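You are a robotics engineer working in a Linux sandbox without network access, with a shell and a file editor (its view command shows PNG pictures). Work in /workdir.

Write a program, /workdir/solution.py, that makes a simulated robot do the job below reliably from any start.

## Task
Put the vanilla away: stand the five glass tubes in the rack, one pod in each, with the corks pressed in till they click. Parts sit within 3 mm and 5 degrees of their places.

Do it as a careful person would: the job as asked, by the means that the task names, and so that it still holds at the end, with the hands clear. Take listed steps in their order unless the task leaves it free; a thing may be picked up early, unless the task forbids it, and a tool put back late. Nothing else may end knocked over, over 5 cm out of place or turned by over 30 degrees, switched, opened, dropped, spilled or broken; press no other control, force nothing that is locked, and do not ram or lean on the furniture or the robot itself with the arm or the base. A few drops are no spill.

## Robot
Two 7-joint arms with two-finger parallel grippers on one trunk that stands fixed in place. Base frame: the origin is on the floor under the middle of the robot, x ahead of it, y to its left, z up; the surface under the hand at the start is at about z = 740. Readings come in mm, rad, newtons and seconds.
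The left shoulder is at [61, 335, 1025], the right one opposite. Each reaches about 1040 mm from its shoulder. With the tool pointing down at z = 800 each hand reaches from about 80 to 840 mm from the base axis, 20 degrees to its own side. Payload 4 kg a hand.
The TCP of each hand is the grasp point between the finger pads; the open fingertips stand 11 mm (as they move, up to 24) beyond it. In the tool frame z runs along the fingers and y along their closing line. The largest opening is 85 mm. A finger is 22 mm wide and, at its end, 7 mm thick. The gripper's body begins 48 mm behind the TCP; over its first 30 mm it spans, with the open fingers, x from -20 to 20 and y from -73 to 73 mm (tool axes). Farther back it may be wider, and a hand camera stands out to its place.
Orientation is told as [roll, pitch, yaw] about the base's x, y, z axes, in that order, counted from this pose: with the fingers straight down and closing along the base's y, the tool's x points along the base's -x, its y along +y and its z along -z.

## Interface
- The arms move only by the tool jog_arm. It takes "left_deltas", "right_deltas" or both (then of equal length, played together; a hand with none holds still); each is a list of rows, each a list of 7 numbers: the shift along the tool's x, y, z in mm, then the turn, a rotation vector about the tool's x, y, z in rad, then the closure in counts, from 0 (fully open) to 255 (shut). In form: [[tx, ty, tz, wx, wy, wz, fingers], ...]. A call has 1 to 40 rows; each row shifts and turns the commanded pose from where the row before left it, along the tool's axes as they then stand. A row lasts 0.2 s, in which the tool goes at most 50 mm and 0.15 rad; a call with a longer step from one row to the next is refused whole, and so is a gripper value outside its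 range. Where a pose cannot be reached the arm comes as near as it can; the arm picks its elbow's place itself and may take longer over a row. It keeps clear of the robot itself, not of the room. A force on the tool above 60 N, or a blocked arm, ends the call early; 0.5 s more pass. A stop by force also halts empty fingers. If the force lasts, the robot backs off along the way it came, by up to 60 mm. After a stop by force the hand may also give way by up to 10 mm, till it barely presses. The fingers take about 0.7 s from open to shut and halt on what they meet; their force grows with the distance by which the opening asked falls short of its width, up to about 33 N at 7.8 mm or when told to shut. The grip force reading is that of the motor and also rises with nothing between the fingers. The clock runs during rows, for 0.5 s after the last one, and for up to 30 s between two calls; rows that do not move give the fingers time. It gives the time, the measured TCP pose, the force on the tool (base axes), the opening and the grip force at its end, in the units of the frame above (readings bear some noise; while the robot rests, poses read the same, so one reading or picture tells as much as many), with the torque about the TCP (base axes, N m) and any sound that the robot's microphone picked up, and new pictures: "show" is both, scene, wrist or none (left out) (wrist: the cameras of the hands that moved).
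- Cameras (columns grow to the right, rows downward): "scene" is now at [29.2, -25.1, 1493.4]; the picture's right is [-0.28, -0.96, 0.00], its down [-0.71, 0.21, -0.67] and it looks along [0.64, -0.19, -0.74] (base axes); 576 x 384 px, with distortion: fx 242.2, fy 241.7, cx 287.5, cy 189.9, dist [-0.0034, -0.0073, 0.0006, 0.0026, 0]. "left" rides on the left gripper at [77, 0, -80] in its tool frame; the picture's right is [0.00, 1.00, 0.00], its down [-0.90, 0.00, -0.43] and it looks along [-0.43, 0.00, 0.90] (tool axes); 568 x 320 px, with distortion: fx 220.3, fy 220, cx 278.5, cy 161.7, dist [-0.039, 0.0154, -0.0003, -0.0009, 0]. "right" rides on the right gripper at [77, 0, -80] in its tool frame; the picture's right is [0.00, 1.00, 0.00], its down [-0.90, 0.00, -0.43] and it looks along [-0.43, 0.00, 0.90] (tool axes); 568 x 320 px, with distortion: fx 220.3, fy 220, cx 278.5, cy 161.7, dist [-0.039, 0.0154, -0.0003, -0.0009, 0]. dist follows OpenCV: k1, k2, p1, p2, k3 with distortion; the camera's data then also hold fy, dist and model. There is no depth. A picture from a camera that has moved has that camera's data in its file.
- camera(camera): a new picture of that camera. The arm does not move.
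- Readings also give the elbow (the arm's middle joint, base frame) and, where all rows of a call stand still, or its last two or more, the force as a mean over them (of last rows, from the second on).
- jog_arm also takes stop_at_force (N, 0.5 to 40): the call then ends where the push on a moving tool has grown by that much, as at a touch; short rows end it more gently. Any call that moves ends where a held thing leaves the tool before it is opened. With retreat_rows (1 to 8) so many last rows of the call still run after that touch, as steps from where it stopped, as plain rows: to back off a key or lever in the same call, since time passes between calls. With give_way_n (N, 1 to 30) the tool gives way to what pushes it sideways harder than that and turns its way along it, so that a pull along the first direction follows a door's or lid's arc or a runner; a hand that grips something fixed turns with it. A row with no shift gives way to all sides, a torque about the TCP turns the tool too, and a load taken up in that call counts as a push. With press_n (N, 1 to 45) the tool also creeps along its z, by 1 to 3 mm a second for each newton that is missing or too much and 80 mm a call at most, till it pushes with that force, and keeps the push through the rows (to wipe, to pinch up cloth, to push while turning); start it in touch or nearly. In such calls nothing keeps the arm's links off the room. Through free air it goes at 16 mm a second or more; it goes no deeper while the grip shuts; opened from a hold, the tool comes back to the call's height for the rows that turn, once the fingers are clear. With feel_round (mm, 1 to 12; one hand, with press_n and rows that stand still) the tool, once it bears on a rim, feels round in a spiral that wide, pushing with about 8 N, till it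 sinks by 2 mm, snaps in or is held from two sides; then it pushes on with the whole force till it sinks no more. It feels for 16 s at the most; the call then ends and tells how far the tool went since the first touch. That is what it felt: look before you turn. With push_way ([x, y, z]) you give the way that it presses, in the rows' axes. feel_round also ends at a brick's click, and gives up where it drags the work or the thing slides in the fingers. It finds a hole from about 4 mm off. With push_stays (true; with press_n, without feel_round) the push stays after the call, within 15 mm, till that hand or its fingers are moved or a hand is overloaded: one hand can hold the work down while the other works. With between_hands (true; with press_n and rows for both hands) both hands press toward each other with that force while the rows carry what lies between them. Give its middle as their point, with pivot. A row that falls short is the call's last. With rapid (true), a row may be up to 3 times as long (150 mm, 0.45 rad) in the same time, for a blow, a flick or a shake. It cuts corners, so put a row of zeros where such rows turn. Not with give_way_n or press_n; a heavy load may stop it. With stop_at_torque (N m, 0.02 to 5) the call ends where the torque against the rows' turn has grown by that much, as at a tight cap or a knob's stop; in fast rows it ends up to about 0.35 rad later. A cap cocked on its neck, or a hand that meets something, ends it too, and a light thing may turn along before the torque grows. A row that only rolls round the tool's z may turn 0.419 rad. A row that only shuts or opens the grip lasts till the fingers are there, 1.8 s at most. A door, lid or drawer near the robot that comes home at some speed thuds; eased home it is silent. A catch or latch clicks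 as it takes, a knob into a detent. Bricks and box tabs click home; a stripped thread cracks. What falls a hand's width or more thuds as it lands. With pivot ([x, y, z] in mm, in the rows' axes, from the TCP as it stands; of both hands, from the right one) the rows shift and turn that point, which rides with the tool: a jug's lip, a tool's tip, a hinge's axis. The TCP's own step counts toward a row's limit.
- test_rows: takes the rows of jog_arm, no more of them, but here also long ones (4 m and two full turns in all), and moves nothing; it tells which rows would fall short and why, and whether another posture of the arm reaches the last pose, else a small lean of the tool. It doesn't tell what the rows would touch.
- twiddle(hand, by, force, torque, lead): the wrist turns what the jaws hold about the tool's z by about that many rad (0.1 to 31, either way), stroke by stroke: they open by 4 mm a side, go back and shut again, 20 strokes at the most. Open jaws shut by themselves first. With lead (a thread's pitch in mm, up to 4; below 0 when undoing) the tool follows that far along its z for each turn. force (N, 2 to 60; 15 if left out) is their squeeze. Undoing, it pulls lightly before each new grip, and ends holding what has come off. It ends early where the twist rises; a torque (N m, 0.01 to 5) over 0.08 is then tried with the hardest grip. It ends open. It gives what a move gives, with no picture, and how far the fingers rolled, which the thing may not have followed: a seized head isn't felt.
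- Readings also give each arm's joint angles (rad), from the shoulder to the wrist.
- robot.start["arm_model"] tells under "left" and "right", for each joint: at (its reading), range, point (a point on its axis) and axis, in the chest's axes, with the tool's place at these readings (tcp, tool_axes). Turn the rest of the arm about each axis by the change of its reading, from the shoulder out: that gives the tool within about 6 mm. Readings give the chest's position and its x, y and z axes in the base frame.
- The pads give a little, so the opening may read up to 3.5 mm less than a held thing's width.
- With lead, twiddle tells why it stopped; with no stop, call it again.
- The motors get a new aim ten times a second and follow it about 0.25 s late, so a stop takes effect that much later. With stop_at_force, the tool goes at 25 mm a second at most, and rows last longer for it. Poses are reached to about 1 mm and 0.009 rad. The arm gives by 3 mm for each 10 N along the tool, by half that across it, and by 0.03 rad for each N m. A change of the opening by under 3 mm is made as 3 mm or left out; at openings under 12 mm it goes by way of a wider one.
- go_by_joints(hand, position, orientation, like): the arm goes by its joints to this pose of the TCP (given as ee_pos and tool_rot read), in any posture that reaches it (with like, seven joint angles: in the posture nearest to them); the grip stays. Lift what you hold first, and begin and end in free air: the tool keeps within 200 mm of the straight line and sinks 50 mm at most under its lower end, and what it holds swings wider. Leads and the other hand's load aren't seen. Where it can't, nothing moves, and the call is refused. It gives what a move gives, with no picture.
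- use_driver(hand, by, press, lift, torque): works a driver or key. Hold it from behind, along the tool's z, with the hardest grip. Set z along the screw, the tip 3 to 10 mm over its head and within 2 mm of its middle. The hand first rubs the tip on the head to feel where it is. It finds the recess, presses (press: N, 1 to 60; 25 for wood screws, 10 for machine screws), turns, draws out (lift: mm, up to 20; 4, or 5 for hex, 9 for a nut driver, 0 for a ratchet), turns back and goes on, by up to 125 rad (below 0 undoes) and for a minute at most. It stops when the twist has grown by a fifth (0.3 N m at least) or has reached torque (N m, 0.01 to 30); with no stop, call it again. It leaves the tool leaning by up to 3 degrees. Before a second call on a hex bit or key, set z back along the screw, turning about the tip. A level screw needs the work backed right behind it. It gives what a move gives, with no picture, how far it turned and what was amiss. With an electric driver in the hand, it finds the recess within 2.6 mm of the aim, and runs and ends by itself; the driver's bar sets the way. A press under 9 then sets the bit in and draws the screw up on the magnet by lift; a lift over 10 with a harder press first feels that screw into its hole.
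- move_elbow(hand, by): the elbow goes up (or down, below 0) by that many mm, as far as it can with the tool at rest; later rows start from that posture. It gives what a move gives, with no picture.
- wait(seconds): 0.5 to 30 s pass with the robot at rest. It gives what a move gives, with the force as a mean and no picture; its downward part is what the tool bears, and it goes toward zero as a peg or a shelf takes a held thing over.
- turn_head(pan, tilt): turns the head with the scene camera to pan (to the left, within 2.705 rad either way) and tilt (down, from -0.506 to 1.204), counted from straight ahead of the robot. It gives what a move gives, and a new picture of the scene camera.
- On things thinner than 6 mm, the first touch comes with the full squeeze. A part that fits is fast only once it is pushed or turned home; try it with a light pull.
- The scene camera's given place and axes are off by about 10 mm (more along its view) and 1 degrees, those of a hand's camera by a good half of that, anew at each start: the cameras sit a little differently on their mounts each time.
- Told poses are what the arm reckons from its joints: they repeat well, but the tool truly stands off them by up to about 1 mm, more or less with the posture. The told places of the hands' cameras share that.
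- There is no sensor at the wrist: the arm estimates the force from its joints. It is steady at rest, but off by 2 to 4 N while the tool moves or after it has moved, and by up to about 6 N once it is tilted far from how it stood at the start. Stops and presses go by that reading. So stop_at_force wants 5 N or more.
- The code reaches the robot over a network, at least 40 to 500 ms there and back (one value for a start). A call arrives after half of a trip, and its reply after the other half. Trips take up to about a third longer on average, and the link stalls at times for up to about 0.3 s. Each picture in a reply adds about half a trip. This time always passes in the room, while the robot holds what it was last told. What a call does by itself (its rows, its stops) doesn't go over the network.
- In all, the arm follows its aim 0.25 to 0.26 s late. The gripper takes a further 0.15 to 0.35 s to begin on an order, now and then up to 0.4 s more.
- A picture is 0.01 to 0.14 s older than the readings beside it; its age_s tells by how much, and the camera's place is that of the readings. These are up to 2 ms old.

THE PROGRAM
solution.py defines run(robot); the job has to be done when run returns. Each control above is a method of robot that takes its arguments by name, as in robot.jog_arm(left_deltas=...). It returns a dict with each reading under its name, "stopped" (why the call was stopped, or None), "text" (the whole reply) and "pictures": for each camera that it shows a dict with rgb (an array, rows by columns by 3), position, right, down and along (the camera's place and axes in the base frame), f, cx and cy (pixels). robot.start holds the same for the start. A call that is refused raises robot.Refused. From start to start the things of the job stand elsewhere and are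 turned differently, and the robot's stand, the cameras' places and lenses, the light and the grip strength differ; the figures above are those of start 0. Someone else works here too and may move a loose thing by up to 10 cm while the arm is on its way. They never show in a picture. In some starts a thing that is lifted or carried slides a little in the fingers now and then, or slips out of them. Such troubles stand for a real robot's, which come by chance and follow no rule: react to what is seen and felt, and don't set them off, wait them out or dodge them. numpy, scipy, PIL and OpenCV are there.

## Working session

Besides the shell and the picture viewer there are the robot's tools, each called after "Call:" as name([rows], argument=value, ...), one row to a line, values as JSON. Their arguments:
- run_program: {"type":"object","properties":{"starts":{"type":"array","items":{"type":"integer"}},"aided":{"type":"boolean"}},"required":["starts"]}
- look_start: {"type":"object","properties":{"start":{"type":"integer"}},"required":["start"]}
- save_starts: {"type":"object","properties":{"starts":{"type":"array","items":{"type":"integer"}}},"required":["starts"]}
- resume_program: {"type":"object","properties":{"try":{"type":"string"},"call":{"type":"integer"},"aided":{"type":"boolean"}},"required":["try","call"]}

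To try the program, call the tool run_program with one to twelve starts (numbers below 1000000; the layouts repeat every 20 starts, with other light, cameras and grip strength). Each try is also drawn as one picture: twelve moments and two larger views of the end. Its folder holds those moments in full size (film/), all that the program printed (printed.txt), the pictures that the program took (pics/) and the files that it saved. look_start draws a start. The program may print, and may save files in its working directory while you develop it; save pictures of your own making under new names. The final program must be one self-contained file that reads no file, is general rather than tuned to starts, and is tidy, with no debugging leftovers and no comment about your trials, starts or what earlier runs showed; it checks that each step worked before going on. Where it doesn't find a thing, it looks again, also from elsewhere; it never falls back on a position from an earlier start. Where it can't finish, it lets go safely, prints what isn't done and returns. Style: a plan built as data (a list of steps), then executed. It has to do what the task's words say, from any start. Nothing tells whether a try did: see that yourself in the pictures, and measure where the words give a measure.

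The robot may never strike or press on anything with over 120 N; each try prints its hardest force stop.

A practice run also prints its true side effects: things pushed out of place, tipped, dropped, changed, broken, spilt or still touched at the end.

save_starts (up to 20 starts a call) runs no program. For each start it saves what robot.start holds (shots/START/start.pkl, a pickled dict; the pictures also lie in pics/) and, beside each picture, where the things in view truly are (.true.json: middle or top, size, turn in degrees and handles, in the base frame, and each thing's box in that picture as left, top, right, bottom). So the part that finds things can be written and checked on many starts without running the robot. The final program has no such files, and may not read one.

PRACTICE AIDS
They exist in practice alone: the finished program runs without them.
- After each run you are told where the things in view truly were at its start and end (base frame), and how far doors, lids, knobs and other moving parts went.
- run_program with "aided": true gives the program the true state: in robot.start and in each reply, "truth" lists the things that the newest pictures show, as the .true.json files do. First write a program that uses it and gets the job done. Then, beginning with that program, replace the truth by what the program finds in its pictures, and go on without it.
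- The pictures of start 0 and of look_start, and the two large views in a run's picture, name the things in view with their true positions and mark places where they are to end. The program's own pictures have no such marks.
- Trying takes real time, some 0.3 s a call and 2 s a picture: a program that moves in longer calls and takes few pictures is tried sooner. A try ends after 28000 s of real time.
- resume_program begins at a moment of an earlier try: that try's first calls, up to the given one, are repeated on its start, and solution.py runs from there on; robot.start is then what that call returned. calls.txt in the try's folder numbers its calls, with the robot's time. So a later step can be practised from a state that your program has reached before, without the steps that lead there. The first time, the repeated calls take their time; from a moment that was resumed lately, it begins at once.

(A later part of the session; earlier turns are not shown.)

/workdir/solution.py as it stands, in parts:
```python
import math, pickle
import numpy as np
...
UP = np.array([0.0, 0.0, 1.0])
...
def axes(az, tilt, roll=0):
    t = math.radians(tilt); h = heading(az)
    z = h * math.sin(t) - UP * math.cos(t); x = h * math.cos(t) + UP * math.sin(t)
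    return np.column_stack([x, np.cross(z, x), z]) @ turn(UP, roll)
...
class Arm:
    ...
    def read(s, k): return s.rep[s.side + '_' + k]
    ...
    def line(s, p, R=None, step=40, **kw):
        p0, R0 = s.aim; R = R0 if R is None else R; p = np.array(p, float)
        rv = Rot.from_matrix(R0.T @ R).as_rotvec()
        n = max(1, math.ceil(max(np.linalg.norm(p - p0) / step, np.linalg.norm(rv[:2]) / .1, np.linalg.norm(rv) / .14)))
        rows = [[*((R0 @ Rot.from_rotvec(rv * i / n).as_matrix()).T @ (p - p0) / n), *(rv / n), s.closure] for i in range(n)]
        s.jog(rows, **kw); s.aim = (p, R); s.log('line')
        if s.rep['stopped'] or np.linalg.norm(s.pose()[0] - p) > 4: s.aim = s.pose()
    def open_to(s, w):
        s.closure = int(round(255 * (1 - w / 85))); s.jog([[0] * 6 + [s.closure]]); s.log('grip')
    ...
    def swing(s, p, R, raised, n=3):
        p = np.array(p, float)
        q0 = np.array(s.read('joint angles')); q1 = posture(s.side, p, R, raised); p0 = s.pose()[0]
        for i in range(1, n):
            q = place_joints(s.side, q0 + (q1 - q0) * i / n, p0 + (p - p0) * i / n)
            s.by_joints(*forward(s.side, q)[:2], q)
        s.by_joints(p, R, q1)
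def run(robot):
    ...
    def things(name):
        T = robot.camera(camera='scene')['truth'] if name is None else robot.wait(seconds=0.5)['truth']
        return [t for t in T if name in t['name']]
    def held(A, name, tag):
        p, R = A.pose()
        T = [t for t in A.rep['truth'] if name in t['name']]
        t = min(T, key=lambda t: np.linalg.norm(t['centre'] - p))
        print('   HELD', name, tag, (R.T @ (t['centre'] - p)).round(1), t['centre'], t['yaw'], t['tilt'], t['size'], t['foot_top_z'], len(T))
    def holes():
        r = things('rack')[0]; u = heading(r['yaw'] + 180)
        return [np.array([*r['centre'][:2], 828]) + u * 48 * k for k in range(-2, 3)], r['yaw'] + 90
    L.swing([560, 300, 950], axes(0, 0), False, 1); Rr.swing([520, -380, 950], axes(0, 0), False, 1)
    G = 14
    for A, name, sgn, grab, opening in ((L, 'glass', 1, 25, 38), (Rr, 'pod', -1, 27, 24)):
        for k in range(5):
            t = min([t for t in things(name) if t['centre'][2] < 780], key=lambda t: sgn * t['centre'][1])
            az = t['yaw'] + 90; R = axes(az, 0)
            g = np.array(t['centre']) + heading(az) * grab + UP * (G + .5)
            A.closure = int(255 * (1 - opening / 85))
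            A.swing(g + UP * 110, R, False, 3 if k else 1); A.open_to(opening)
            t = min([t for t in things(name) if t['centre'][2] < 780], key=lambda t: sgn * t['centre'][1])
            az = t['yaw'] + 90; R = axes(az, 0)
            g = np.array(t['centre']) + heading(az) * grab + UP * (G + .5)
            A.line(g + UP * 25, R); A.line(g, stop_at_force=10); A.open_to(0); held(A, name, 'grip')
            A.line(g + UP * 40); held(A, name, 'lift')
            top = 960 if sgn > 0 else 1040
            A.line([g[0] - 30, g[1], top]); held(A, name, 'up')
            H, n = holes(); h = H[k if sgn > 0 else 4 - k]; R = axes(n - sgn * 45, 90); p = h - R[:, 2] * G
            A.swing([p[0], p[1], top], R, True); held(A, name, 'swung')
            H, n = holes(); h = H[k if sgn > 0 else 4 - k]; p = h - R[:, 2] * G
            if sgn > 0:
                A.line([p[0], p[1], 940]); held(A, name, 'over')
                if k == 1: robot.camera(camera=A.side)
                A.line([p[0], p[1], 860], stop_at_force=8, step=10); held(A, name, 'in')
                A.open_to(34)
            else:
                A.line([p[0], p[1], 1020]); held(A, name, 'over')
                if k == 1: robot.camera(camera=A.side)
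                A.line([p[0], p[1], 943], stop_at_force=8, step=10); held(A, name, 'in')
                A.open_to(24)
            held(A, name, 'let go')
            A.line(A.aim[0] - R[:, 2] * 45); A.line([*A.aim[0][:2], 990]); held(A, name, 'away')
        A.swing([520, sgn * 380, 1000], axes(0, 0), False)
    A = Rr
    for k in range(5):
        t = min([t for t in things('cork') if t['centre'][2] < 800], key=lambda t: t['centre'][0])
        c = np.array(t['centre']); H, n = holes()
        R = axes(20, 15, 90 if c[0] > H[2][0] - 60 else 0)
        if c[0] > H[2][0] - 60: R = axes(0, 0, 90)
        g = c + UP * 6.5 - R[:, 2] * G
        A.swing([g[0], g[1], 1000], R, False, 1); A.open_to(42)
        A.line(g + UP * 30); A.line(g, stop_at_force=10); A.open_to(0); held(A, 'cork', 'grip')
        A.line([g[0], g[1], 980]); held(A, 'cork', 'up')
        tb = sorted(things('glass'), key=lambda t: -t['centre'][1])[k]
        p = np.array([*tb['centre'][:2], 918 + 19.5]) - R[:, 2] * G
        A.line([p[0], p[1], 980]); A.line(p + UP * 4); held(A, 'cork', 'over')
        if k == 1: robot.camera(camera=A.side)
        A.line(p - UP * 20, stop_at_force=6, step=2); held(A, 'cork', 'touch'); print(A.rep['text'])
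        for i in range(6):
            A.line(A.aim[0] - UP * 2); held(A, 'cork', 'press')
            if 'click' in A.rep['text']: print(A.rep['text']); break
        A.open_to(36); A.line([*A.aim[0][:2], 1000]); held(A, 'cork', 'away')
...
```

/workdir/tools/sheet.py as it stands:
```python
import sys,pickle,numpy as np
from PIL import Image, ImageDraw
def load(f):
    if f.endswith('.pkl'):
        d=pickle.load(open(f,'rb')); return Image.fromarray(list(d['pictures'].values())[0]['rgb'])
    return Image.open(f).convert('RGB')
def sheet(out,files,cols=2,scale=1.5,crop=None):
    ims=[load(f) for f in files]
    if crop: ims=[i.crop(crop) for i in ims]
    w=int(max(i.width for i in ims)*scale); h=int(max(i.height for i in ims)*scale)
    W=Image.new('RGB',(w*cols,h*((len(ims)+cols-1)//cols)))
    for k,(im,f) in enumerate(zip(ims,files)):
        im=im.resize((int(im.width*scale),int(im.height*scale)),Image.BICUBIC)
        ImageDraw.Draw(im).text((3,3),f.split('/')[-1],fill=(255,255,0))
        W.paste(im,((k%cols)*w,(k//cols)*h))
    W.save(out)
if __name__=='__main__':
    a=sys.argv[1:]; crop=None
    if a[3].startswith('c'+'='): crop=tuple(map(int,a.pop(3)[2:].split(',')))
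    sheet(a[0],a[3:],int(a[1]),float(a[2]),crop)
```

View /workdir/runs/005_start0/film.png

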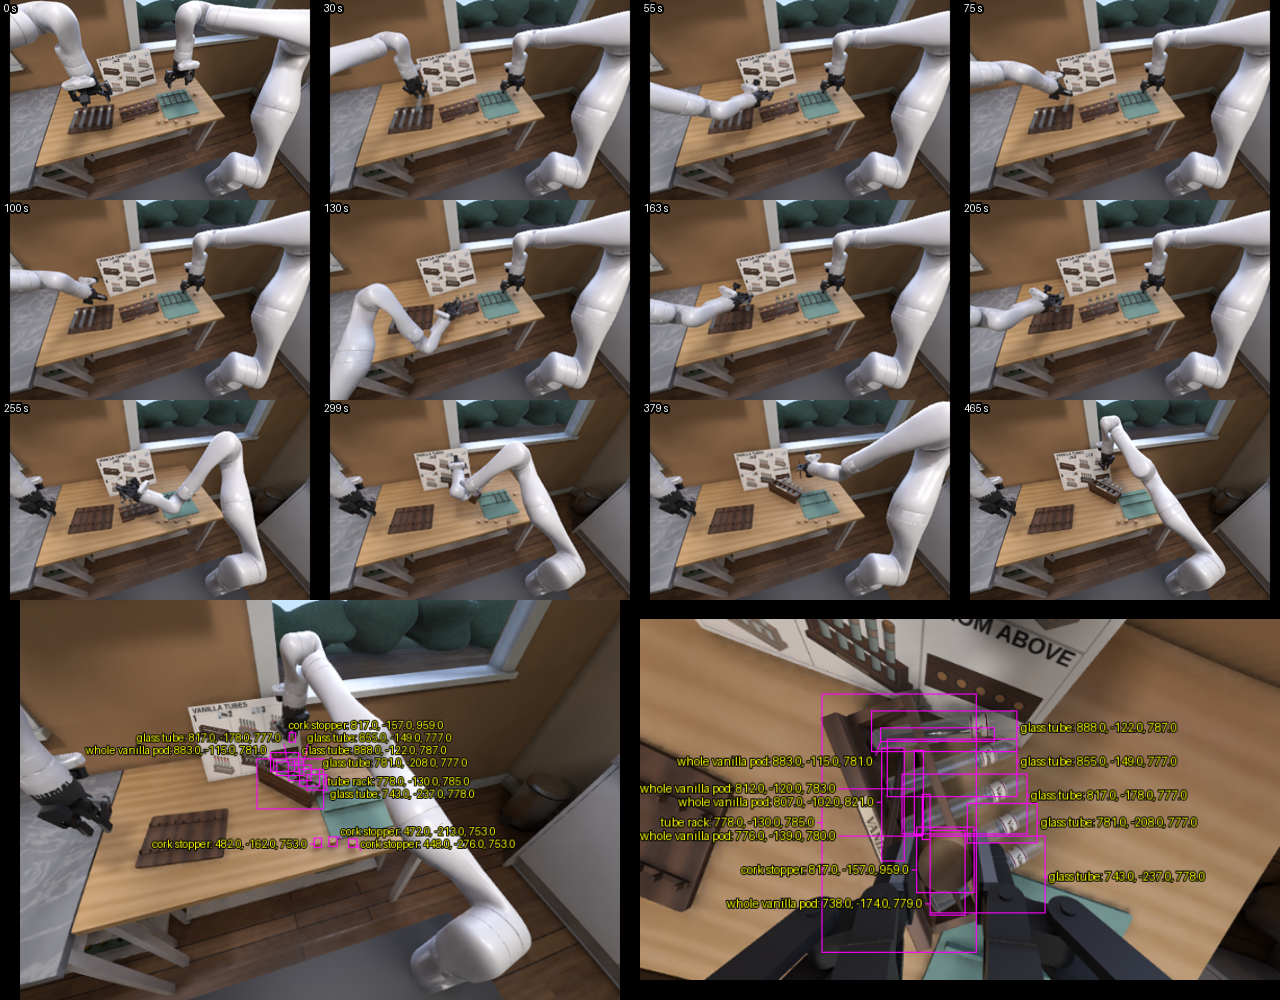

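```bash
cd /workdir; D=runs/005_start0; awk '$1>118 && $1<142' $D/printed.txt | grep -v HELD| cut -c1-170
python3 - <<'E'
s=open('solution.py').read()
s=s.replace("A.swing(g + UP * 110, R, False, 3 if k else 1); A.open_to(opening)","A.swing([g[0] - 40, g[1], 990], R, False, 3 if k else 1); A.line(g + UP * 110)")
s=s.replace("top = 960 if sgn > 0 else 1040","top = 990 if sgn > 0 else 1040")
s=s.replace("A.line([p[0], p[1], 940]); held","A.line([p[0], p[1], 945]); held")
s=s.replace("A.line([*A.aim[0][:2], 990]); held(A, name, 'away')","A.line([*A.aim[0][:2], 1010]); held(A, name, 'away')")
s=s.replace("""        t = min([t for t in things('cork') if t['centre'][2] < 800], key=lambda t: t['centre'][0])
        c = np.array(t['centre']); H, n = holes()
        R = axes(20, 15, 90 if c[0] > H[2][0] - 60 else 0)
        if c[0] > H[2][0] - 60: R = axes(0, 0, 90)
""","""        H, n = holes()
        C = [t for t in things('cork') if t['centre'][2] < 800 and (t['centre'][1] < H[2][1] - 220 or t['centre'][0] < H[2][0] - 150)]
        if not C: break
        t = min(C, key=lambda t: t['centre'][0])
        c = np.array(t['centre'])
        R = axes(0, 12)
""")
s=s.replace("tb = sorted(things('glass'), key=lambda t: -t['centre'][1])[k]","tb = sorted(things('glass'), key=lambda t: t['centre'][1])[k]")
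s=s.replace("import math, pickle","import math, pickle, warnings\nwarnings.simplefilter('ignore')")
open('solution.py','w').write(s)
E
```

```text
120.4 l joints [606.3  58.5 960.2] err [-0.6  0.1 -0.2] 0.005 w 24.1 32.6 F [2.1, -0.3, 2.3] [-0.18, 0.62, -0.6, 2.13, 0.32, -0.52, 0.21]  
124.0 l joints [592.5 -46.  960. ] err [0.4 0.2 0. ] 0.002 w 24.1 32.8 F [2.2, -1.2, 3.8] [0.13, 1.06, -0.58, 2.17, 0.22, -1.47, 0.49]  
125.8 l line [592.2 -46.1 940.5] err [0.1 0.1 0.5] 0.002 w 24.1 32.7 F [1.2, -2.0, 3.7] [0.14, 1.12, -0.56, 2.16, 0.24, -1.51, 0.49]  
129.6 l line [591.8 -46.3 862.9] err [-0.3 -0.1  2.9] 0.004 w 23.8 32.6 F [0.4, -0.3, 9.5] [0.18, 1.32, -0.48, 2.08, 0.34, -1.62, 0.5]  
131.2 l grip [591.8 -46.4 862.8] err [-0.3 -0.2  2.8] 0.002 w 33.7 0.1 F [1.4, -1.0, 4.7] [0.18, 1.31, -0.48, 2.08, 0.34, -1.62, 0.51]  
132.2 l line [557.2 -17.6 860.6] err [0.1 0.3 0.6] 0.004 w 33.7 0.1 F [1.4, -2.2, 5.5] [0.16, 1.34, -0.45, 2.21, 0.38, -1.76, 0.54]  
133.5 l line [557.3 -17.8 990.2] err [0.2 0.1 0.2] 0.002 w 33.7 0.0 F [2.2, -1.2, 3.8] [0.1, 0.97, -0.59, 2.33, 0.2, -1.54, 0.48]  
138.1 l joints [595.7  95.8 957. ] err [-0.4  0.   0. ] 0.006 w 33.7 0.0 F [1.0, -1.4, 2.8] [-0.24, 0.6, -0.6, 2.22, 0.32, -0.6, 0.25]  
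141.6 l joints [635.6 209.6 924.1] err [0.7 0.2 0.3] 0.003 w 33.7 0.1 F [1.7, -1.1, 0.8] [-0.31, 0.58, -0.61, 1.78, 0.39, 0.36, 0.06]  
```

Call:
run_program(starts=[0,1], aided=true)

```text
start 0: the program ran to its end; ended at 520 s after 279 calls; force stops 0; side effects: none; picture: runs/006_start0/film.png
truly, at the start (base frame, mm): tube rack middle [603.0, -55.0, 784.0], turned -84.0 degrees; glass tube middle [656.0, 382.0, 766.0], turned -97.0 degrees; whole vanilla pod middle [652.0, -252.0, 764.0], turned -91.0 degrees; glass tube middle [649.0, 326.0, 766.0], turned -97.0 degrees; whole vanilla pod middle [651.0, -300.0, 764.0], turned -91.0 degrees; glass tube middle [642.0, 271.0, 766.0], turned -97.0 degrees; whole vanilla pod middle [651.0, -348.0, 764.0], turned -91.0 degrees; glass tube middle [634.0, 215.0, 766.0], turned -97.0 degrees; whole vanilla pod middle [651.0, -396.0, 764.0], turned -91.0 degrees; glass tube middle [627.0, 160.0, 766.0], turned -97.0 degrees; whole vanilla pod middle [650.0, -444.0, 764.0], turned -91.0 degrees; cork stopper middle [472.0, -213.0, 753.0], turned -22.0 degrees; cork stopper middle [427.0, -360.0, 753.0], turned 18.0 degrees; cork stopper middle [653.0, -523.0, 753.0], turned 52.0 degrees; cork stopper middle [482.0, -162.0, 753.0], turned -1.0 degrees; cork stopper middle [448.0, -276.0, 753.0], turned 121.0 degrees
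truly, at the end (base frame, mm): tube rack middle [603.0, -55.0, 784.0], turned -84.0 degrees; glass tube middle [594.0, 41.0, 838.0], turned -127.0 degrees; whole vanilla pod middle [595.0, 38.0, 829.0], turned -37.0 degrees; glass tube middle [599.0, -7.0, 838.0], turned -128.0 degrees; whole vanilla pod middle [601.0, -10.0, 829.0], turned -37.0 degrees; glass tube middle [604.0, -55.0, 838.0], turned -131.0 degrees; whole vanilla pod middle [607.0, -56.0, 829.0], turned -43.0 degrees; glass tube middle [609.0, -102.0, 838.0], turned -131.0 degrees; whole vanilla pod middle [611.0, -105.0, 829.0], turned -40.0 degrees; glass tube middle [614.0, -150.0, 838.0], turned -130.0 degrees; whole vanilla pod middle [617.0, -151.0, 829.0], turned -41.0 degrees; cork stopper middle [472.0, -213.0, 753.0], turned -22.0 degrees; cork stopper middle [614.0, -150.0, 921.0], turned 17.0 degrees; cork stopper middle [604.0, -54.0, 921.0], turned 53.0 degrees; cork stopper middle [482.0, -162.0, 753.0], turned -1.0 degrees; cork stopper middle [609.0, -102.0, 921.0], turned 122.0 degrees
r [  0.3  -0.5 -11.5] 0.014 w 36.3 0.1 F [0.1, -0.6, 2.2] [0.22, 0.7, -0.61, 1.17, 0.55, 1.24, -0.83]  
   HELD cork away [-12.8   0.1  66.3] [604.0, -54.0, 921.0] 53.0 0 [27.0, 27.0, 27.0] [907.0, 934.0] 5
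[{'name': 'tube rack', 'centre': [603.0, -55.0, 784.0], 'size': [270.0, 90.0, 88.0], 'yaw': -84.0, 'tilt': 0, 'foot_top_z': [740.0, 828.0]}, {'name': 'glass tube', 'centre': [594.0, 41.0, 838.0], 'size': [24.0, 23.0, 160.0], 'yaw': -127.0, 'tilt': 0, 'foot_top_z': [758.0, 918.0]}, {'name': 'whole vanilla pod', 'centre': [595.0, 38.0, 829.0], 'size': [9.0, 5.0, 134.0], 'yaw': -37.0, 'tilt': 4, 'foot_top_z': [762.0, 896.0]}, {'name': 'glass tube', 'centre': [599.0, -7.0, 838.0], 'size': [24.0, 23.0, 160.0], 'yaw': -128.0, 'tilt': 0, 'foot_top_z': [758.0, 918.0]}, {'name': 'whole vanilla pod', 'centre': [601.0, -10.0, 829.0], 'size': [9.0, 5.0, 134.0], 'yaw': -37.0, 'tilt': 5, 'foot_top_z': [762.0, 896.0]}, {'name': 'glass tube', 'centre': [604.0, -55.0, 838.0], 'size': [24.0, 23.0, 160.0], 'yaw': -131.0, 'tilt': 0, 'foot_top_z': [758.0, 918.0]}, {'name': 'whole vanilla pod', 'centre': [607.0, -56.0, 829.0], 'size': [9.0, 5.0, 134.0], 'yaw': -43.0, 'tilt': 4, 'foot_top_z': [762.0, 896.0]}, {'name': 'glass tube', 'centre': [609.0, -102.0, 838.0], 'size': [24.0, 23.0, 160.0], 'yaw': -131.0, 'tilt': 0, 'foot_top_z': [758.0, 918.0]}, {'name': 'whole vanilla pod', 'centre': [611.0, -105.0, 829.0], 'size': [9.0, 5.0, 134.0], 'yaw': -40.0, 'tilt': 5, 'foot_top_z': [761.0, 896.0]}, {'name': 'glass tube', 'centre': [614.0, -150.0, 838.0], 'size': [24.0, 23.0, 160.0], 'yaw': -130.0, 'tilt': 0, 'foot_top_z': [758.0, 918.0]}, {'name': 'whole vanilla pod', 'centre': [617.0, -151.0, 829.0], 'size': [9.0, 5.0, 134.0], 'yaw': -41.0, 'tilt': 5, 'foot_top_z': [761.0, 896.0]}, {'name': 'cork stopper', 'centre': [472.0, -213.0, 753.0], 'size': [27.0, 27.0, 27.0], 'yaw': -22.0, 'tilt': 0, 'foot_top_z': [740.0, 767.0]}, {'name': 'cork stopper', 'centre': [614.0, -150.0, 921.0], 'size': [27.0, 27.0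, 27.0], 'yaw': 17.0, 'tilt': 0, 'foot_top_z': [907.0, 934.0]}, {'name': 'cork stopper', 'centre': [604.0, -54.0, 921.0], 'size': [27.0, 27.0, 27.0], 'yaw': 53.0, 'tilt': 0, 'foot_top_z': [907.0, 934.0]}, {'name': 'cork stopper', 'centre': [482.0, -162.0, 753.0], 'size': [27.0, 27.0, 27.0], 'yaw': -1.0, 'tilt': 0, 'foot_top_z': [740.0, 767.0]}, {'name': 'cork stopper', 'centre': [609.0, -102.0, 921.0], 'size': [27.0, 27.0, 27.0], 'yaw': 122.0, 'tilt': 0, 'foot_top_z': [907.0, 934.0]}]

start 1: the program crashed; ended at 210 s after 97 calls; force stops 0; side effects: vanilla tube is still touched; picture: runs/006_start1/film.png
truly, at the start (base frame, mm): tube rack middle [567.0, 25.0, 784.0], turned -83.0 degrees; glass tube middle [561.0, 437.0, 766.0], turned -92.0 degrees; whole vanilla pod middle [617.0, -194.0, 764.0], turned -96.0 degrees; glass tube middle [559.0, 381.0, 766.0], turned -92.0 degrees; whole vanilla pod middle [611.0, -242.0, 764.0], turned -96.0 degrees; glass tube middle [557.0, 325.0, 766.0], turned -92.0 degrees; whole vanilla pod middle [606.0, -289.0, 764.0], turned -96.0 degrees; glass tube middle [554.0, 269.0, 766.0], turned -92.0 degrees; whole vanilla pod middle [601.0, -337.0, 764.0], turned -96.0 degrees; glass tube middle [552.0, 213.0, 766.0], turned -92.0 degrees; whole vanilla pod middle [596.0, -385.0, 764.0], turned -96.0 degrees; cork stopper middle [376.0, -254.0, 753.0], turned -56.0 degrees; cork stopper middle [466.0, -57.0, 753.0], turned -5.0 degrees; cork stopper middle [558.0, -481.0, 753.0], turned 4.0 degrees; cork stopper middle [610.0, -485.0, 753.0], turned 25.0 degrees; cork stopper middle [439.0, -475.0, 753.0], turned -161.0 degrees
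truly, at the end (base frame, mm): tube rack middle [567.0, 22.0, 784.0], turned -83.0 degrees; glass tube middle [561.0, 436.0, 766.0], turned -92.0 degrees; whole vanilla pod middle [617.0, -194.0, 764.0], turned -96.0 degrees; glass tube middle [559.0, 380.0, 766.0], turned -92.0 degrees; whole vanilla pod middle [611.0, -242.0, 764.0], turned -96.0 degrees; glass tube middle [557.0, 324.0, 766.0], turned -92.0 degrees; whole vanilla pod middle [606.0, -289.0, 764.0], turned -96.0 degrees; glass tube middle [554.0, 268.0, 766.0], turned -92.0 degrees; whole vanilla pod middle [601.0, -337.0, 764.0], turned -96.0 degrees; glass tube middle [521.0, 209.0, 965.0], turned -92.0 degrees; whole vanilla pod middle [596.0, -385.0, 764.0], turned -96.0 degrees; cork stopper middle [376.0, -254.0, 753.0], turned -56.0 degrees; cork stopper middle [466.0, -57.0, 753.0], turned -5.0 degrees; cork stopper middle [558.0, -481.0, 753.0], turned 4.0 degrees; cork stopper middle [610.0, -485.0, 753.0], turned 25.0 degrees; cork stopper middle [439.0, -475.0, 753.0], turned -161.0 degrees
2.9 141.8 944.4] err [0.5 0.1 0.1] 0.002 w 34.1 0.1 F [2.1, -0.7, -4.6] [-0.61, 0.64, -0.8, 2.38, 0.6, -0.57, 0.51]  
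195.3 l joints [529.7 176.4 967.2] err [ 0.  -0.2  0.1] 0.004 w 34.1 0.2 F [-0.4, -1.6, -3.1] [-0.4, 0.34, -0.83, 2.02, 0.55, 0.38, -0.05]  
198.9 l joints [537.1 210.7 989.9] err [ 0.1 -0.4 -0.1] 0.004 w 34.1 0.1 F [-0.2, 0.1, -2.3] [-0.22, 0.61, -0.81, 1.4, 0.44, 1.32, -0.57]  
200.4 l line [576.7 210.8 891. ] err [-0.3 -0.3 -0.5] 0.003 w 38.0 0.1 F [-0.6, -0.8, -3.4] [-0.18, 0.79, -0.74, 1.41, 0.55, 1.16, -0.6]  
202.8 l line [576.7 210.9 807. ] err [-0.3 -0.2  0.5] 0.001 w 38.0 0.0 F [0.6, -0.5, -0.1] [-0.15, 0.9, -0.67, 1.5, 0.63, 0.97, -0.67]  
204.5 l line [577.1 212.7 791.5] err [ 0.1  1.6 10. ] 0.005 w 37.6 0.1 F [-2.2, 1.9, 1.0] [-0.15, 0.92, -0.65, 1.51, 0.64, 0.94, -0.67] stopped in row 1 (left hand): the force on the tool changed by as much as was asked; the commanded pose now lies on the row's line, as far along as the tool got {'stopped in row 1 (left hand)': "the force on the tool changed by as much as was asked; the commanded pose now lies on the row's line, as far along as the tool got"}
205.8 l grip [577.1 211.1 791.4] err [ 0.  -1.6 -0.1] 0.007 w 22.0 39.8 F [-0.8, -1.4, -2.8] [-0.14, 0.92, -0.65, 1.51, 0.64, 0.94, -0.68]  
   HELD glass grip [-25.    1.   24.4] [552.0, 211.0, 767.0] -92.0 90 [24.0, 23.0, 160.0] [755.0, 779.0] 5
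206.6 l line [576.7 209.3 821.7] err [-0.3 -1.8  0.2] 0.007 w 22.0 40.2 F [-1.5, -0.2, -2.9] [-0.14, 0.87, -0.67, 1.49, 0.6, 1.0, -0.65]  
   HELD glass lift [-24.7   0.2  24.7] [552.0, 210.0, 797.0] -92.0 90 [24.0, 23.0, 160.0] [785.0, 809.0] 5
208.5 l line [546.3 208.6 990. ] err [-0.7 -2.5  0. ] 0.007 w 22.0 39.5 F [1.1, -0.6, -1.4] [-0.2, 0.62, -0.78, 1.35, 0.44, 1.34, -0.56]  
   HELD glass up [-25.2   0.5  25. ] [521.0, 209.0, 965.0] -92.0 90 [24.0, 23.0, 160.0] [953.0, 977.0] 5
Traceback (most recent call last):
  File "solution.py", line 110, in run
    A.swing([p[0], p[1], top], R, True); held(A, name, 'swung')
    ~~~~~~~^^^^^^^^^^^^^^^^^^^^^^^^^^^^
  File "solution.py", line 76, in swing
    q = place_joints(s.side, q0 + (q1 - q0) * i / n, p0 + (p - p0) * i / n)
                                   ~~~^~~~
TypeError: unsupported operand type(s) for -: 'NoneType' and 'float'
```

```bash
cd /workdir; ls -l --time-style=full-iso runs/006_start0 runs/006_start1 runs/006_start0/pics runs/006_start1/pics runs/005_start0 runs/004_start0| grep -v json | cut -c24-120 | grep -v pkl; D=runs/006_start0; grep -A14 -m1 'HELD cork over' $D/printed.txt | cut -c1-200;  grep -E 'HELD cork (press|touch)|click' $D/printed.txt | cut -c1-120 | head -30; sed -n 1,40p runs/006_start1/printed.txt | cut -c1-250
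```

```text
t    1047 1970-01-01 00:00:00.000000000 +0000 calls.txt
t    4096 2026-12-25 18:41:57.638972250 +0000 film
t 1399110 1970-01-01 00:00:00.000000000 +0000 film.png
t    4096 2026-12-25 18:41:49.384086124 +0000 pics
t    7304 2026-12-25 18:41:46.797254109 +0000 printed.txt
t    3133 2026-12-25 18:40:35.407001170 +0000 solution.py



t    4580 1970-01-01 00:00:00.000000000 +0000 calls.txt
t    4096 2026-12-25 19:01:29.763028285 +0000 film
t 1523689 1970-01-01 00:00:00.000000000 +0000 film.png
t    4096 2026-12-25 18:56:36.169042605 +0000 pics
t   38850 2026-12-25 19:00:45.479026168 +0000 printed.txt
t    8906 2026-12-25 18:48:46.847803612 +0000 solution.py



t    5605 1970-01-01 00:00:00.000000000 +0000 calls.txt
t    4096 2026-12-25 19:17:00.567072784 +0000 film
t 1506259 1970-01-01 00:00:00.000000000 +0000 film.png
t    4096 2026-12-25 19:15:21.637380801 +0000 pics
t   49463 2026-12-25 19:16:31.527071395 +0000 printed.txt
t    8990 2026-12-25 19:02:57.191032465 +0000 solution.py



t 272574 1970-01-01 00:00:00.000000000 +0000 000_left.png
t 236521 1970-01-01 00:00:00.000000000 +0000 000_right.png
t 307708 1970-01-01 00:00:00.000000000 +0000 000_scene.png
t 287639 1970-01-01 00:00:00.000000000 +0000 051_left.png
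t 258460 1970-01-01 00:00:00.000000000 +0000 178_right.png
t 225756 1970-01-01 00:00:00.000000000 +0000 289_right.png



t    1866 1970-01-01 00:00:00.000000000 +0000 calls.txt
t    4096 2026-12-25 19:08:11.443047488 +0000 film
t 1474733 1970-01-01 00:00:00.000000000 +0000 film.png
t    4096 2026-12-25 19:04:50.247861678 +0000 pics
t   17105 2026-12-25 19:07:31.103045560 +0000 printed.txt
t    8990 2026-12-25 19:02:57.518340338 +0000 solution.py



t 230319 1970-01-01 00:00:00.000000000 +0000 000_left.png
t 228675 1970-01-01 00:00:00.000000000 +0000 000_right.png
t 299425 1970-01-01 00:00:00.000000000 +0000 000_scene.png
t 231988 1970-01-01 00:00:00.000000000 +0000 052_left.png
   HELD cork over [-0.8  0.  19.9] [614.0, -149.0, 936.0] 18.0 0 [27.0, 27.0, 27.0] [923.0, 950.0] 5
453.6 r line [ 611.8 -149.4  940.3] err [0.7 0.6 9.1] 0.004 w 26.7 32.9 F [-1.6, 0.1, 3.6] [-0.14, 0.78, -0.93, 1.39, 0.8, 1.14, -0.89] stopped in row 11 (right hand): the force on the tool changed by
   HELD cork touch [-0.9 -0.4 19.5] [615.0, -149.0, 921.0] 18.0 0 [27.0, 27.0, 27.0] [907.0, 935.0] 5
time_s: 453.6
left_ee_pos: [520.2, 380.2, 1000.1]
left_tool_rot: [-0.002, 0.004, -3.14]
left_wrist_force: [0.8, -0.5, 0.5]
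left_ft_torque: [0.15, 0.16, 0.04]
left_width: 34.3
left_grasp_force: 0.0
left_joint angles: [-0.646, 0.546, -0.874, 1.48, 0.428, 1.311, -0.267]
left_elbow: [227.0, 464.9, 1387.2]
right_ee_pos: [611.8, -149.4, 940.3]
right_tool_rot: [-0.003, 0.211, 3.138]
right_wrist_force: [-1.6, 0.1, 3.6]
   HELD cork touch [-0.9 -0.4 19.5] [615.0, -149.0, 921.0] 18.0 0 [27.0, 27.0, 27.0] [907.0, 935.0] 5
   HELD cork press [-0.9 -0.3 19.4] [615.0, -149.0, 921.0] 18.0 0 [27.0, 27.0, 27.0] [907.0, 934.0] 5
   HELD cork press [-1.  -0.1 19.3] [615.0, -149.0, 921.0] 18.0 0 [27.0, 27.0, 27.0] [907.0, 934.0] 5
   HELD cork press [-1.2  0.1 19.2] [615.0, -149.0, 921.0] 18.0 0 [27.0, 27.0, 27.0] [907.0, 934.0] 5
   HELD cork press [-0.5  0.1 19.3] [616.0, -149.0, 921.0] 18.0 0 [27.0, 27.0, 27.0] [907.0, 934.0] 5
   HELD cork press [-0.7  0.  18.7] [616.0, -149.0, 921.0] 18.0 0 [27.0, 27.0, 27.0] [907.0, 934.0] 5
   HELD cork press [-1.1 -0.5 19.1] [616.0, -148.0, 920.0] 17.0 1 [27.0, 27.0, 27.0] [907.0, 934.0] 5
   HELD cork touch [-1.4 -0.6 19.9] [610.0, -102.0, 921.0] 121.0 0 [27.0, 27.0, 27.0] [907.0, 934.0] 5
   HELD cork press [-1.1 -0.1 19.9] [610.0, -103.0, 921.0] 121.0 0 [27.0, 27.0, 27.0] [907.0, 934.0] 5
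   HELD cork press [-0.6 -0.4 19.9] [611.0, -102.0, 921.0] 121.0 0 [27.0, 27.0, 27.0] [907.0, 934.0] 5
   HELD cork press [-0.7 -0.5 19.8] [611.0, -102.0, 921.0] 121.0 0 [27.0, 27.0, 27.0] [907.0, 934.0] 5
   HELD cork press [-0.8 -0.4 19.7] [611.0, -102.0, 921.0] 121.0 0 [27.0, 27.0, 27.0] [907.0, 934.0] 5
   HELD cork press [-1.2 -0.2 20.5] [611.0, -102.0, 920.0] 121.0 0 [27.0, 27.0, 27.0] [907.0, 934.0] 5
   HELD cork press [-0.7 -0.2 20.1] [612.0, -102.0, 920.0] 122.0 0 [27.0, 27.0, 27.0] [907.0, 934.0] 5
   HELD cork touch [-1.  -0.5 19.4] [605.0, -53.0, 921.0] 53.0 0 [27.0, 27.0, 27.0] [907.0, 935.0] 5
   HELD cork press [-1.1 -0.5 19.3] [605.0, -53.0, 921.0] 53.0 0 [27.0, 27.0, 27.0] [907.0, 935.0] 5
   HELD cork press [-1.1 -0.4 19.2] [605.0, -53.0, 921.0] 53.0 0 [27.0, 27.0, 27.0] [907.0, 934.0] 5
   HELD cork press [-1.2 -0.8 19.1] [605.0, -53.0, 921.0] 53.0 0 [27.0, 27.0, 27.0] [907.0, 934.0] 5
   HELD cork press [-1.2 -0.3 19. ] [605.0, -53.0, 921.0] 53.0 0 [27.0, 27.0, 27.0] [907.0, 934.0] 5
   HELD cork press [-0.5 -0.4 19.1] [606.0, -53.0, 921.0] 53.0 0 [27.0, 27.0, 27.0] [907.0, 934.0] 5
   HELD cork press [-0.8 -0.2 20. ] [606.0, -53.0, 920.0] 53.0 0 [27.0, 27.0, 27.0] [907.0, 934.0] 5
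9.3 l joints [560.3 299.6 949.4] err [ 0.3 -0.4 -0.6] 0.000 w 85.2 0.0 F [-1.2, -2.7, -0.9] [-0.39, 0.66, -0.78, 1.44, 0.48, 1.24, -0.44]  
18.4 r joints [ 519.9 -380.2  950.1] err [-0.1 -0.2  0.1] 0.005 w 85.2 0.0 F [-1.2, 1.0, 0.9] [-0.64, 0.6, -0.84, 1.58, 0.47, 1.18, -0.3]  
21.0 l joints [536.7 211.6 990.6] err [-0.3 -0.5  0.6] 0.004 w 85.2 0.0 F [-1.0, -0.5, -1.7] [-0.23, 0.61, -0.82, 1.4, 0.44, 1.32, -0.57]  
22.8 l line [576.4 212.3 890.3] err [-0.6  0.2 -0.2] 0.005 w 38.4 0.1 F [-0.8, 0.5, -1.8] [-0.18, 0.78, -0.74, 1.42, 0.56, 1.15, -0.61]  
25.2 l line [577.1 212.3 805.6] err [0.1 0.2 0.1] 0.006 w 38.4 0.1 F [-0.8, 0.0, -0.8] [-0.14, 0.89, -0.65, 1.5, 0.62, 0.96, -0.67]  
26.5 l line [577.7 212.6 801.7] err [ 0.7  0.5 21.2] 0.007 w 38.0 0.1 F [-1.7, -1.1, -1.9] [-0.14, 0.89, -0.65, 1.51, 0.62, 0.94, -0.66] stopped in row 1 (left hand): the force on the tool changed by as much as was asked; the commanded pose now lies 
27.9 l grip [576.6 212.7 801.7] err [-1.1  0.1  0. ] 0.009 w 0.0 30.1 F [0.1, -1.3, -0.9] [-0.14, 0.9, -0.65, 1.5, 0.62, 0.96, -0.66]  
   HELD glass grip [-24.5   0.5  35.7] [552.0, 213.0, 766.0] -92.0 90 [24.0, 23.0, 160.0] [755.0, 778.0] 5
28.8 l line [575.7 211.8 820.1] err [-1.3 -0.3 -0.4] 0.009 w 0.0 30.2 F [-1.8, -1.2, 0.9] [-0.14, 0.87, -0.66, 1.49, 0.6, 0.99, -0.65]  
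   HELD glass lift [-23.6  -0.5  54.1] [552.0, 213.0, 766.0] -92.0 90 [24.0, 23.0, 160.0] [755.0, 778.0] 5
30.5 l line [547.5 212.3 990.5] err [0.5 0.2 0.5] 0.007 w 0.0 30.0 F [0.3, 1.7, -2.3] [-0.21, 0.62, -0.79, 1.36, 0.44, 1.34, -0.55]  
   HELD glass up [  4.5  -1.3 224.5] [552.0, 213.0, 766.0] -92.0 90 [24.0, 23.0, 160.0] [755.0, 778.0] 5
35.2 l joints [554.3 121.  989.8] err [ 0.1  0.  -0.6] 0.004 w 0.0 30.4 F [-0.5, 0.2, -3.1] [-0.24, 0.36, -0.72, 1.9, 0.33, 0.39, -0.2]  
38.8 l joints [560.6  30.1 989.6] err [-0.3  0.4 -0.6] 0.003 w 0.0 30.1 F [1.2, -0.8, -2.7] [-0.15, 0.53, -0.67, 2.22, 0.2, -0.56, 0.16]  
42.5 l joints [567.9 -62.2 989.8] err [ 0.2 -0.5 -0.2] 0.002 w 0.0 30.4 F [2.8, -0.7, -3.5] [0.21, 0.98, -0.61, 2.22, 0.07, -1.5, 0.49]  
   HELD glass swung [-223.8 -207.4 -181.6] [552.0, 213.0, 766.0] -92.0 90 [24.0, 23.0, 160.0] [755.0, 778.0] 5
44.7 l line [567.3 -62.  945.4] err [-0.4 -0.3  0.4] 0.003 w 0.0 30.0 F [2.1, -0.4, -3.3] [0.24, 1.1, -0.56, 2.2, 0.13, -1.6, 0.49]  
   HELD glass over [-178.9 -207.9 -181.2] [552.0, 213.0, 766.0] -92.0 90 [24.0, 23.0, 160.0] [755.0, 778.0] 5
48.8 l line [567.3 -61.7 859.8] err [-0.4 -0.  -0.2] 0.003 w 0.0 29.7 F [3.2, -1.1, -4.1] [0.27, 1.33, -0.47, 2.11, 0.24, -1.72, 0.5]  
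   HELD glass in [ -93.9 -207.5 -180.6] [552.0, 213.0, 766.0] -92.0 90 [24.0, 23.0, 160.0] [755.0, 778.0] 5
50.3 l grip [567.3 -61.7 860. ] err [-0.4 -0.   0. ] 0.002 w 34.1 0.0 F [3.0, -1.0, -3.9] [0.27, 1.33, -0.47, 2.11, 0.24, -1.72, 0.5]  
   HELD glass let go [ -94.1 -207.4 -180.8] [552.0, 213.0, 766.0] -92.0 90 [24.0, 23.0, 160.0] [755.0, 778.0] 5
51.4 l line [532.  -33.8 860.4] err [-0.2  0.2  0.4] 0.002 w 34.1 0.0 F [3.0, -2.0, -5.2] [0.27, 1.36, -0.45, 2.24, 0.28, -1.87, 0.53]  
52.8 l line [ 532.   -34.  1010.6] err [-0.2 -0.   0.6] 0.003 w 34.1 0.1 F [1.9, -0.8, -3.4] [0.18, 0.92, -0.65, 2.38, 0.04, -1.59, 0.5]  
   HELD glass away [-244.2 -207.6 -135.9] [552.0, 213.0, 766.0] -92.0 90 [24.0, 23.0, 160.0] [755.0, 778.0] 5
57.6 l joints [ 533.8   47.9 1003.8] err [ 0.2 -0.1  0. ] 0.004 w 34.1 0.0 F [1.8, 0.1, -4.8] [-0.21, 0.46, -0.72, 2.32, 0.18, -0.6, 0.14]  
61.3 l joints [535.  129.9 997.2] err [-0.  -0.1  0.2] 0.002 w 34.1 0.1 F [0.6, -0.1, -3.4] [-0.3, 0.3, -0.77, 1.97, 0.32, 0.36, -0.22]  
65.0 l joints [537.6 212.1 990.2] err [ 0.6 -0.   0.2] 0.006 w 34.1 0.0 F [-1.0, -0.8, -1.2] [-0.23, 0.61, -0.81, 1.4, 0.44, 1.32, -0.56]  
66.2 l line [576.3 211.6 890. ] err [-0.7 -0.5 -0.5] 0.004 w 38.0 0.1 F [-1.4, -0.7, -1.5] [-0.18, 0.78, -0.74, 1.42, 0.55, 1.15, -0.61]  
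68.7 l line [576.9 212.3 805.8] err [-0.1  0.2  0.3] 0.004 w 38.0 0.1 F [-0.8, -1.6, 0.1] [-0.15, 0.9, -0.67, 1.5, 0.63, 0.96, -0.67]  
70.1 l line [577.3 213.5 795.9] err [ 0.3  1.4 15.4] 0.006 w 37.6 0.1 F [-0.2, 1.8, -1.4] [-0.15, 0.91, -0.66, 1.51, 0.63, 0.94, -0.67] stopped in row 1 (left hand): the force on the tool changed by as much as was asked; the commanded pose now lies o
71.4 l grip [577.9 211.6 799.3] err [ 0.6 -1.9  3.4] 0.003 w 13.3 39.8 F [-0.7, 1.0, 2.6] [-0.15, 0.9, -0.66, 1.51, 0.63, 0.95, -0.67]  
   HELD glass grip [-25.    0.3  32.2] [553.0, 212.0, 767.0] -92.0 90 [24.0, 23.0, 160.0] [752.0, 781.0] 5
72.2 l line [576.3 211.  809.9] err [ -0.7  -1.1 -10.6] 0.002 w 0.0 31.9 F [0.4, -1.2, -2.1] [-0.15, 0.89, -0.67, 1.5, 0.62, 0.97, -0.66] stopped in row 1 (left hand): the held thing left the tool; the commanded pose is now the measured one {'stopped
   HELD glass lift [-24.4   0.7  42.9] [552.0, 211.0, 767.0] -92.0 90 [24.0, 23.0, 160.0] [754.0, 779.0] 5
74.0 l line [547.  212.5 990.8] err [0.  0.4 0.8] 0.003 w 0.0 31.6 F [-1.2, -0.6, -1.0] [-0.21, 0.62, -0.79, 1.36, 0.44, 1.33, -0.55]  
   HELD glass up [  4.2   0.2 223.8] [552.0, 211.0, 767.0] -92.0 90 [24.0, 23.0, 160.0] [754.0, 779.0] 5
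78.8 l joints [552.  136.5 991.1] err [ 0.3 -0.5  0.5] 0.003 w 0.0 31.9 F [1.1, 2.3, -3.6] [-0.26, 0.33, -0.71, 1.94, 0.35, 0.37, -0.19]  
82.4 l joints [556.6  61.1 990. ] err [-0.3 -0.4 -0.3] 0.004 w 0.0 31.8 F [1.3, 0.2, -4.7] [-0.22, 0.5, -0.67, 2.27, 0.27, -0.58, 0.16]  
86.0 l joints [562.3 -13.9 989.8] err [ 0.5  0.1 -0.2] 0.003 w 0.0 32.0 F [2.5, 0.8, -6.5] [0.09, 0.98, -0.61, 2.33, 0.17, -1.54, 0.5]  
```

```bash
cd /workdir; D=runs/006_start0; grep -A45 -m1 'HELD cork over' $D/printed.txt | grep -E '^[0-9]|heard|sound|stopped' | cut -c1-700;  grep -n -iE 'heard|click|snap' $D/printed.txt | cut -c1-50,300-700; cat $D/calls.txt | tail -22
```

```text
453.6 r line [ 611.8 -149.4  940.3] err [0.7 0.6 9.1] 0.004 w 26.7 32.9 F [-1.6, 0.1, 3.6] [-0.14, 0.78, -0.93, 1.39, 0.8, 1.14, -0.89] stopped in row 11 (right hand): the force on the tool changed by as much as was asked; the commanded pose now lies on the row's line, as far along as the tool got {'stopped in row 11 (right hand)': "the force on the tool changed by as much as was asked; the commanded pose now lies on the row's line, as far along as the tool got"}
stopped in row 11 (right hand): the force on the tool changed by as much as was asked; the commanded pose now lies on the row's line, as far along as the tool got
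454.4 r line [ 611.8 -149.3  940.2] err [0.  0.1 1.9] 0.000 w 26.7 32.9 F [-2.2, 0.0, 6.4] [-0.14, 0.78, -0.93, 1.39, 0.8, 1.14, -0.9]  
455.1 r line [ 611.9 -149.1  940.1] err [0.1 0.3 3.8] 0.002 w 26.7 33.4 F [-2.5, -0.5, 9.3] [-0.13, 0.78, -0.93, 1.39, 0.8, 1.14, -0.9]  
455.9 r line [ 612.1 -148.9  940. ] err [0.3 0.5 5.7] 0.004 w 26.7 32.6 F [-3.2, -0.8, 12.4] [-0.13, 0.78, -0.93, 1.4, 0.8, 1.14, -0.9]  
456.7 r line [ 612.3 -149.   939.9] err [ 0.2 -0.1  1.9] 0.004 w 26.7 33.0 F [-3.3, -0.4, 14.9] [-0.14, 0.77, -0.93, 1.4, 0.8, 1.13, -0.9]  
457.5 r line [ 612.6 -149.   939.4] err [ 0.5 -0.1  3.4] 0.007 w 26.7 33.1 F [-2.6, -0.6, 17.6] [-0.13, 0.77, -0.92, 1.4, 0.8, 1.13, -0.9]  
458.3 r line [ 612.8 -148.6  938.9] err [0.7 0.3 4.9] 0.010 w 26.7 32.9 F [-2.9, -1.1, 20.1] [-0.13, 0.77, -0.92, 1.4, 0.8, 1.12, -0.9]  
460.3 r grip [ 612.7 -148.8  939.4] err [-0.1 -0.2  0.5] 0.001 w 36.0 0.0 F [-1.2, 0.8, 3.3] [-0.13, 0.77, -0.92, 1.41, 0.8, 1.12, -0.9]  
461.3 r line [ 612.5 -149.2  988.3] err [ -0.3  -0.6 -11.7] 0.018 w 36.0 0.1 F [-1.9, -0.7, 1.3] [-0.13, 0.73, -0.94, 1.3, 0.73, 1.25, -0.83]  
466.1 r joints [ 445.2 -276.1  999.7] err [ 0.1 -0.1 -0.3] 0.004 w 36.0 0.1 F [-1.2, -0.4, 1.5] [-0.89, 0.39, -1.38, 1.9, 0.56, 1.03, -0.71]  
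467.3 r grip [ 445.3 -276.   999.7] err [ 0.2  0.  -0.3] 0.004 w 41.9 0.0 F [-1.2, -0.4, 1.3] [-0.88, 0.39, -1.38, 1.9, 0.56, 1.03, -0.71]  
468.9 r line [ 444.5 -275.8  803.4] err [-0.6  0.2  0.2] 0.003 w 41.9 0.2 F [-1.0, -0.1, 2.6] [-0.38, 0.64, -0.76, 2.22, 1.2, 0.51, -1.33]  
470.6 r line [ 444.8 -276.2  773.1] err [-0.3 -0.2 -0.1] 0.003 w 41.9 0.1 F [-0.9, -0.3, 2.5] [-0.3, 0.7, -0.64, 2.24, 1.4, 0.44, -1.51]  
472.3 r grip [ 444.8 -276.2  773.3] err [-0.3 -0.2  0.1] 0.003 w 26.4 33.1 F [-0.7, -0.3, 2.6] [-0.3, 0.7, -0.64, 2.24, 1.4, 0.44, -1.51]  
172:303.5 r grip [588.5 -18.1 943.5] err [-0.7  0.
197:343.7 r grip [593.6 -65.9 943.1] err [-0.6 -0.
247:422.7 r grip [ 604.  -161.   943.3] err [-0.2 
258 489.6 s wait
259 490.7 s wait
260 494.2 s go_by_joints
261 495.4 s jog_arm
262 497.0 s jog_arm
263 498.8 s jog_arm
264 500.6 s jog_arm
265 502.4 s jog_arm
266 503.5 s wait
267 506.5 s jog_arm
268 507.2 s jog_arm
269 509.9 s jog_arm
270 510.7 s jog_arm
271 511.5 s jog_arm
272 512.2 s jog_arm
273 513.0 s jog_arm
274 513.8 s jog_arm
275 514.6 s jog_arm
276 516.6 s jog_arm
277 517.6 s jog_arm
278 518.6 s wait
279 519.7 s wait
```

```bash
cd /workdir; D=runs/006_start0; python3 tools/sheet.py out/a.png 2 1.3 $D/pics/{051_left,178_right,289_right}.png $D/film/11*
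```

```text
(no output)
```

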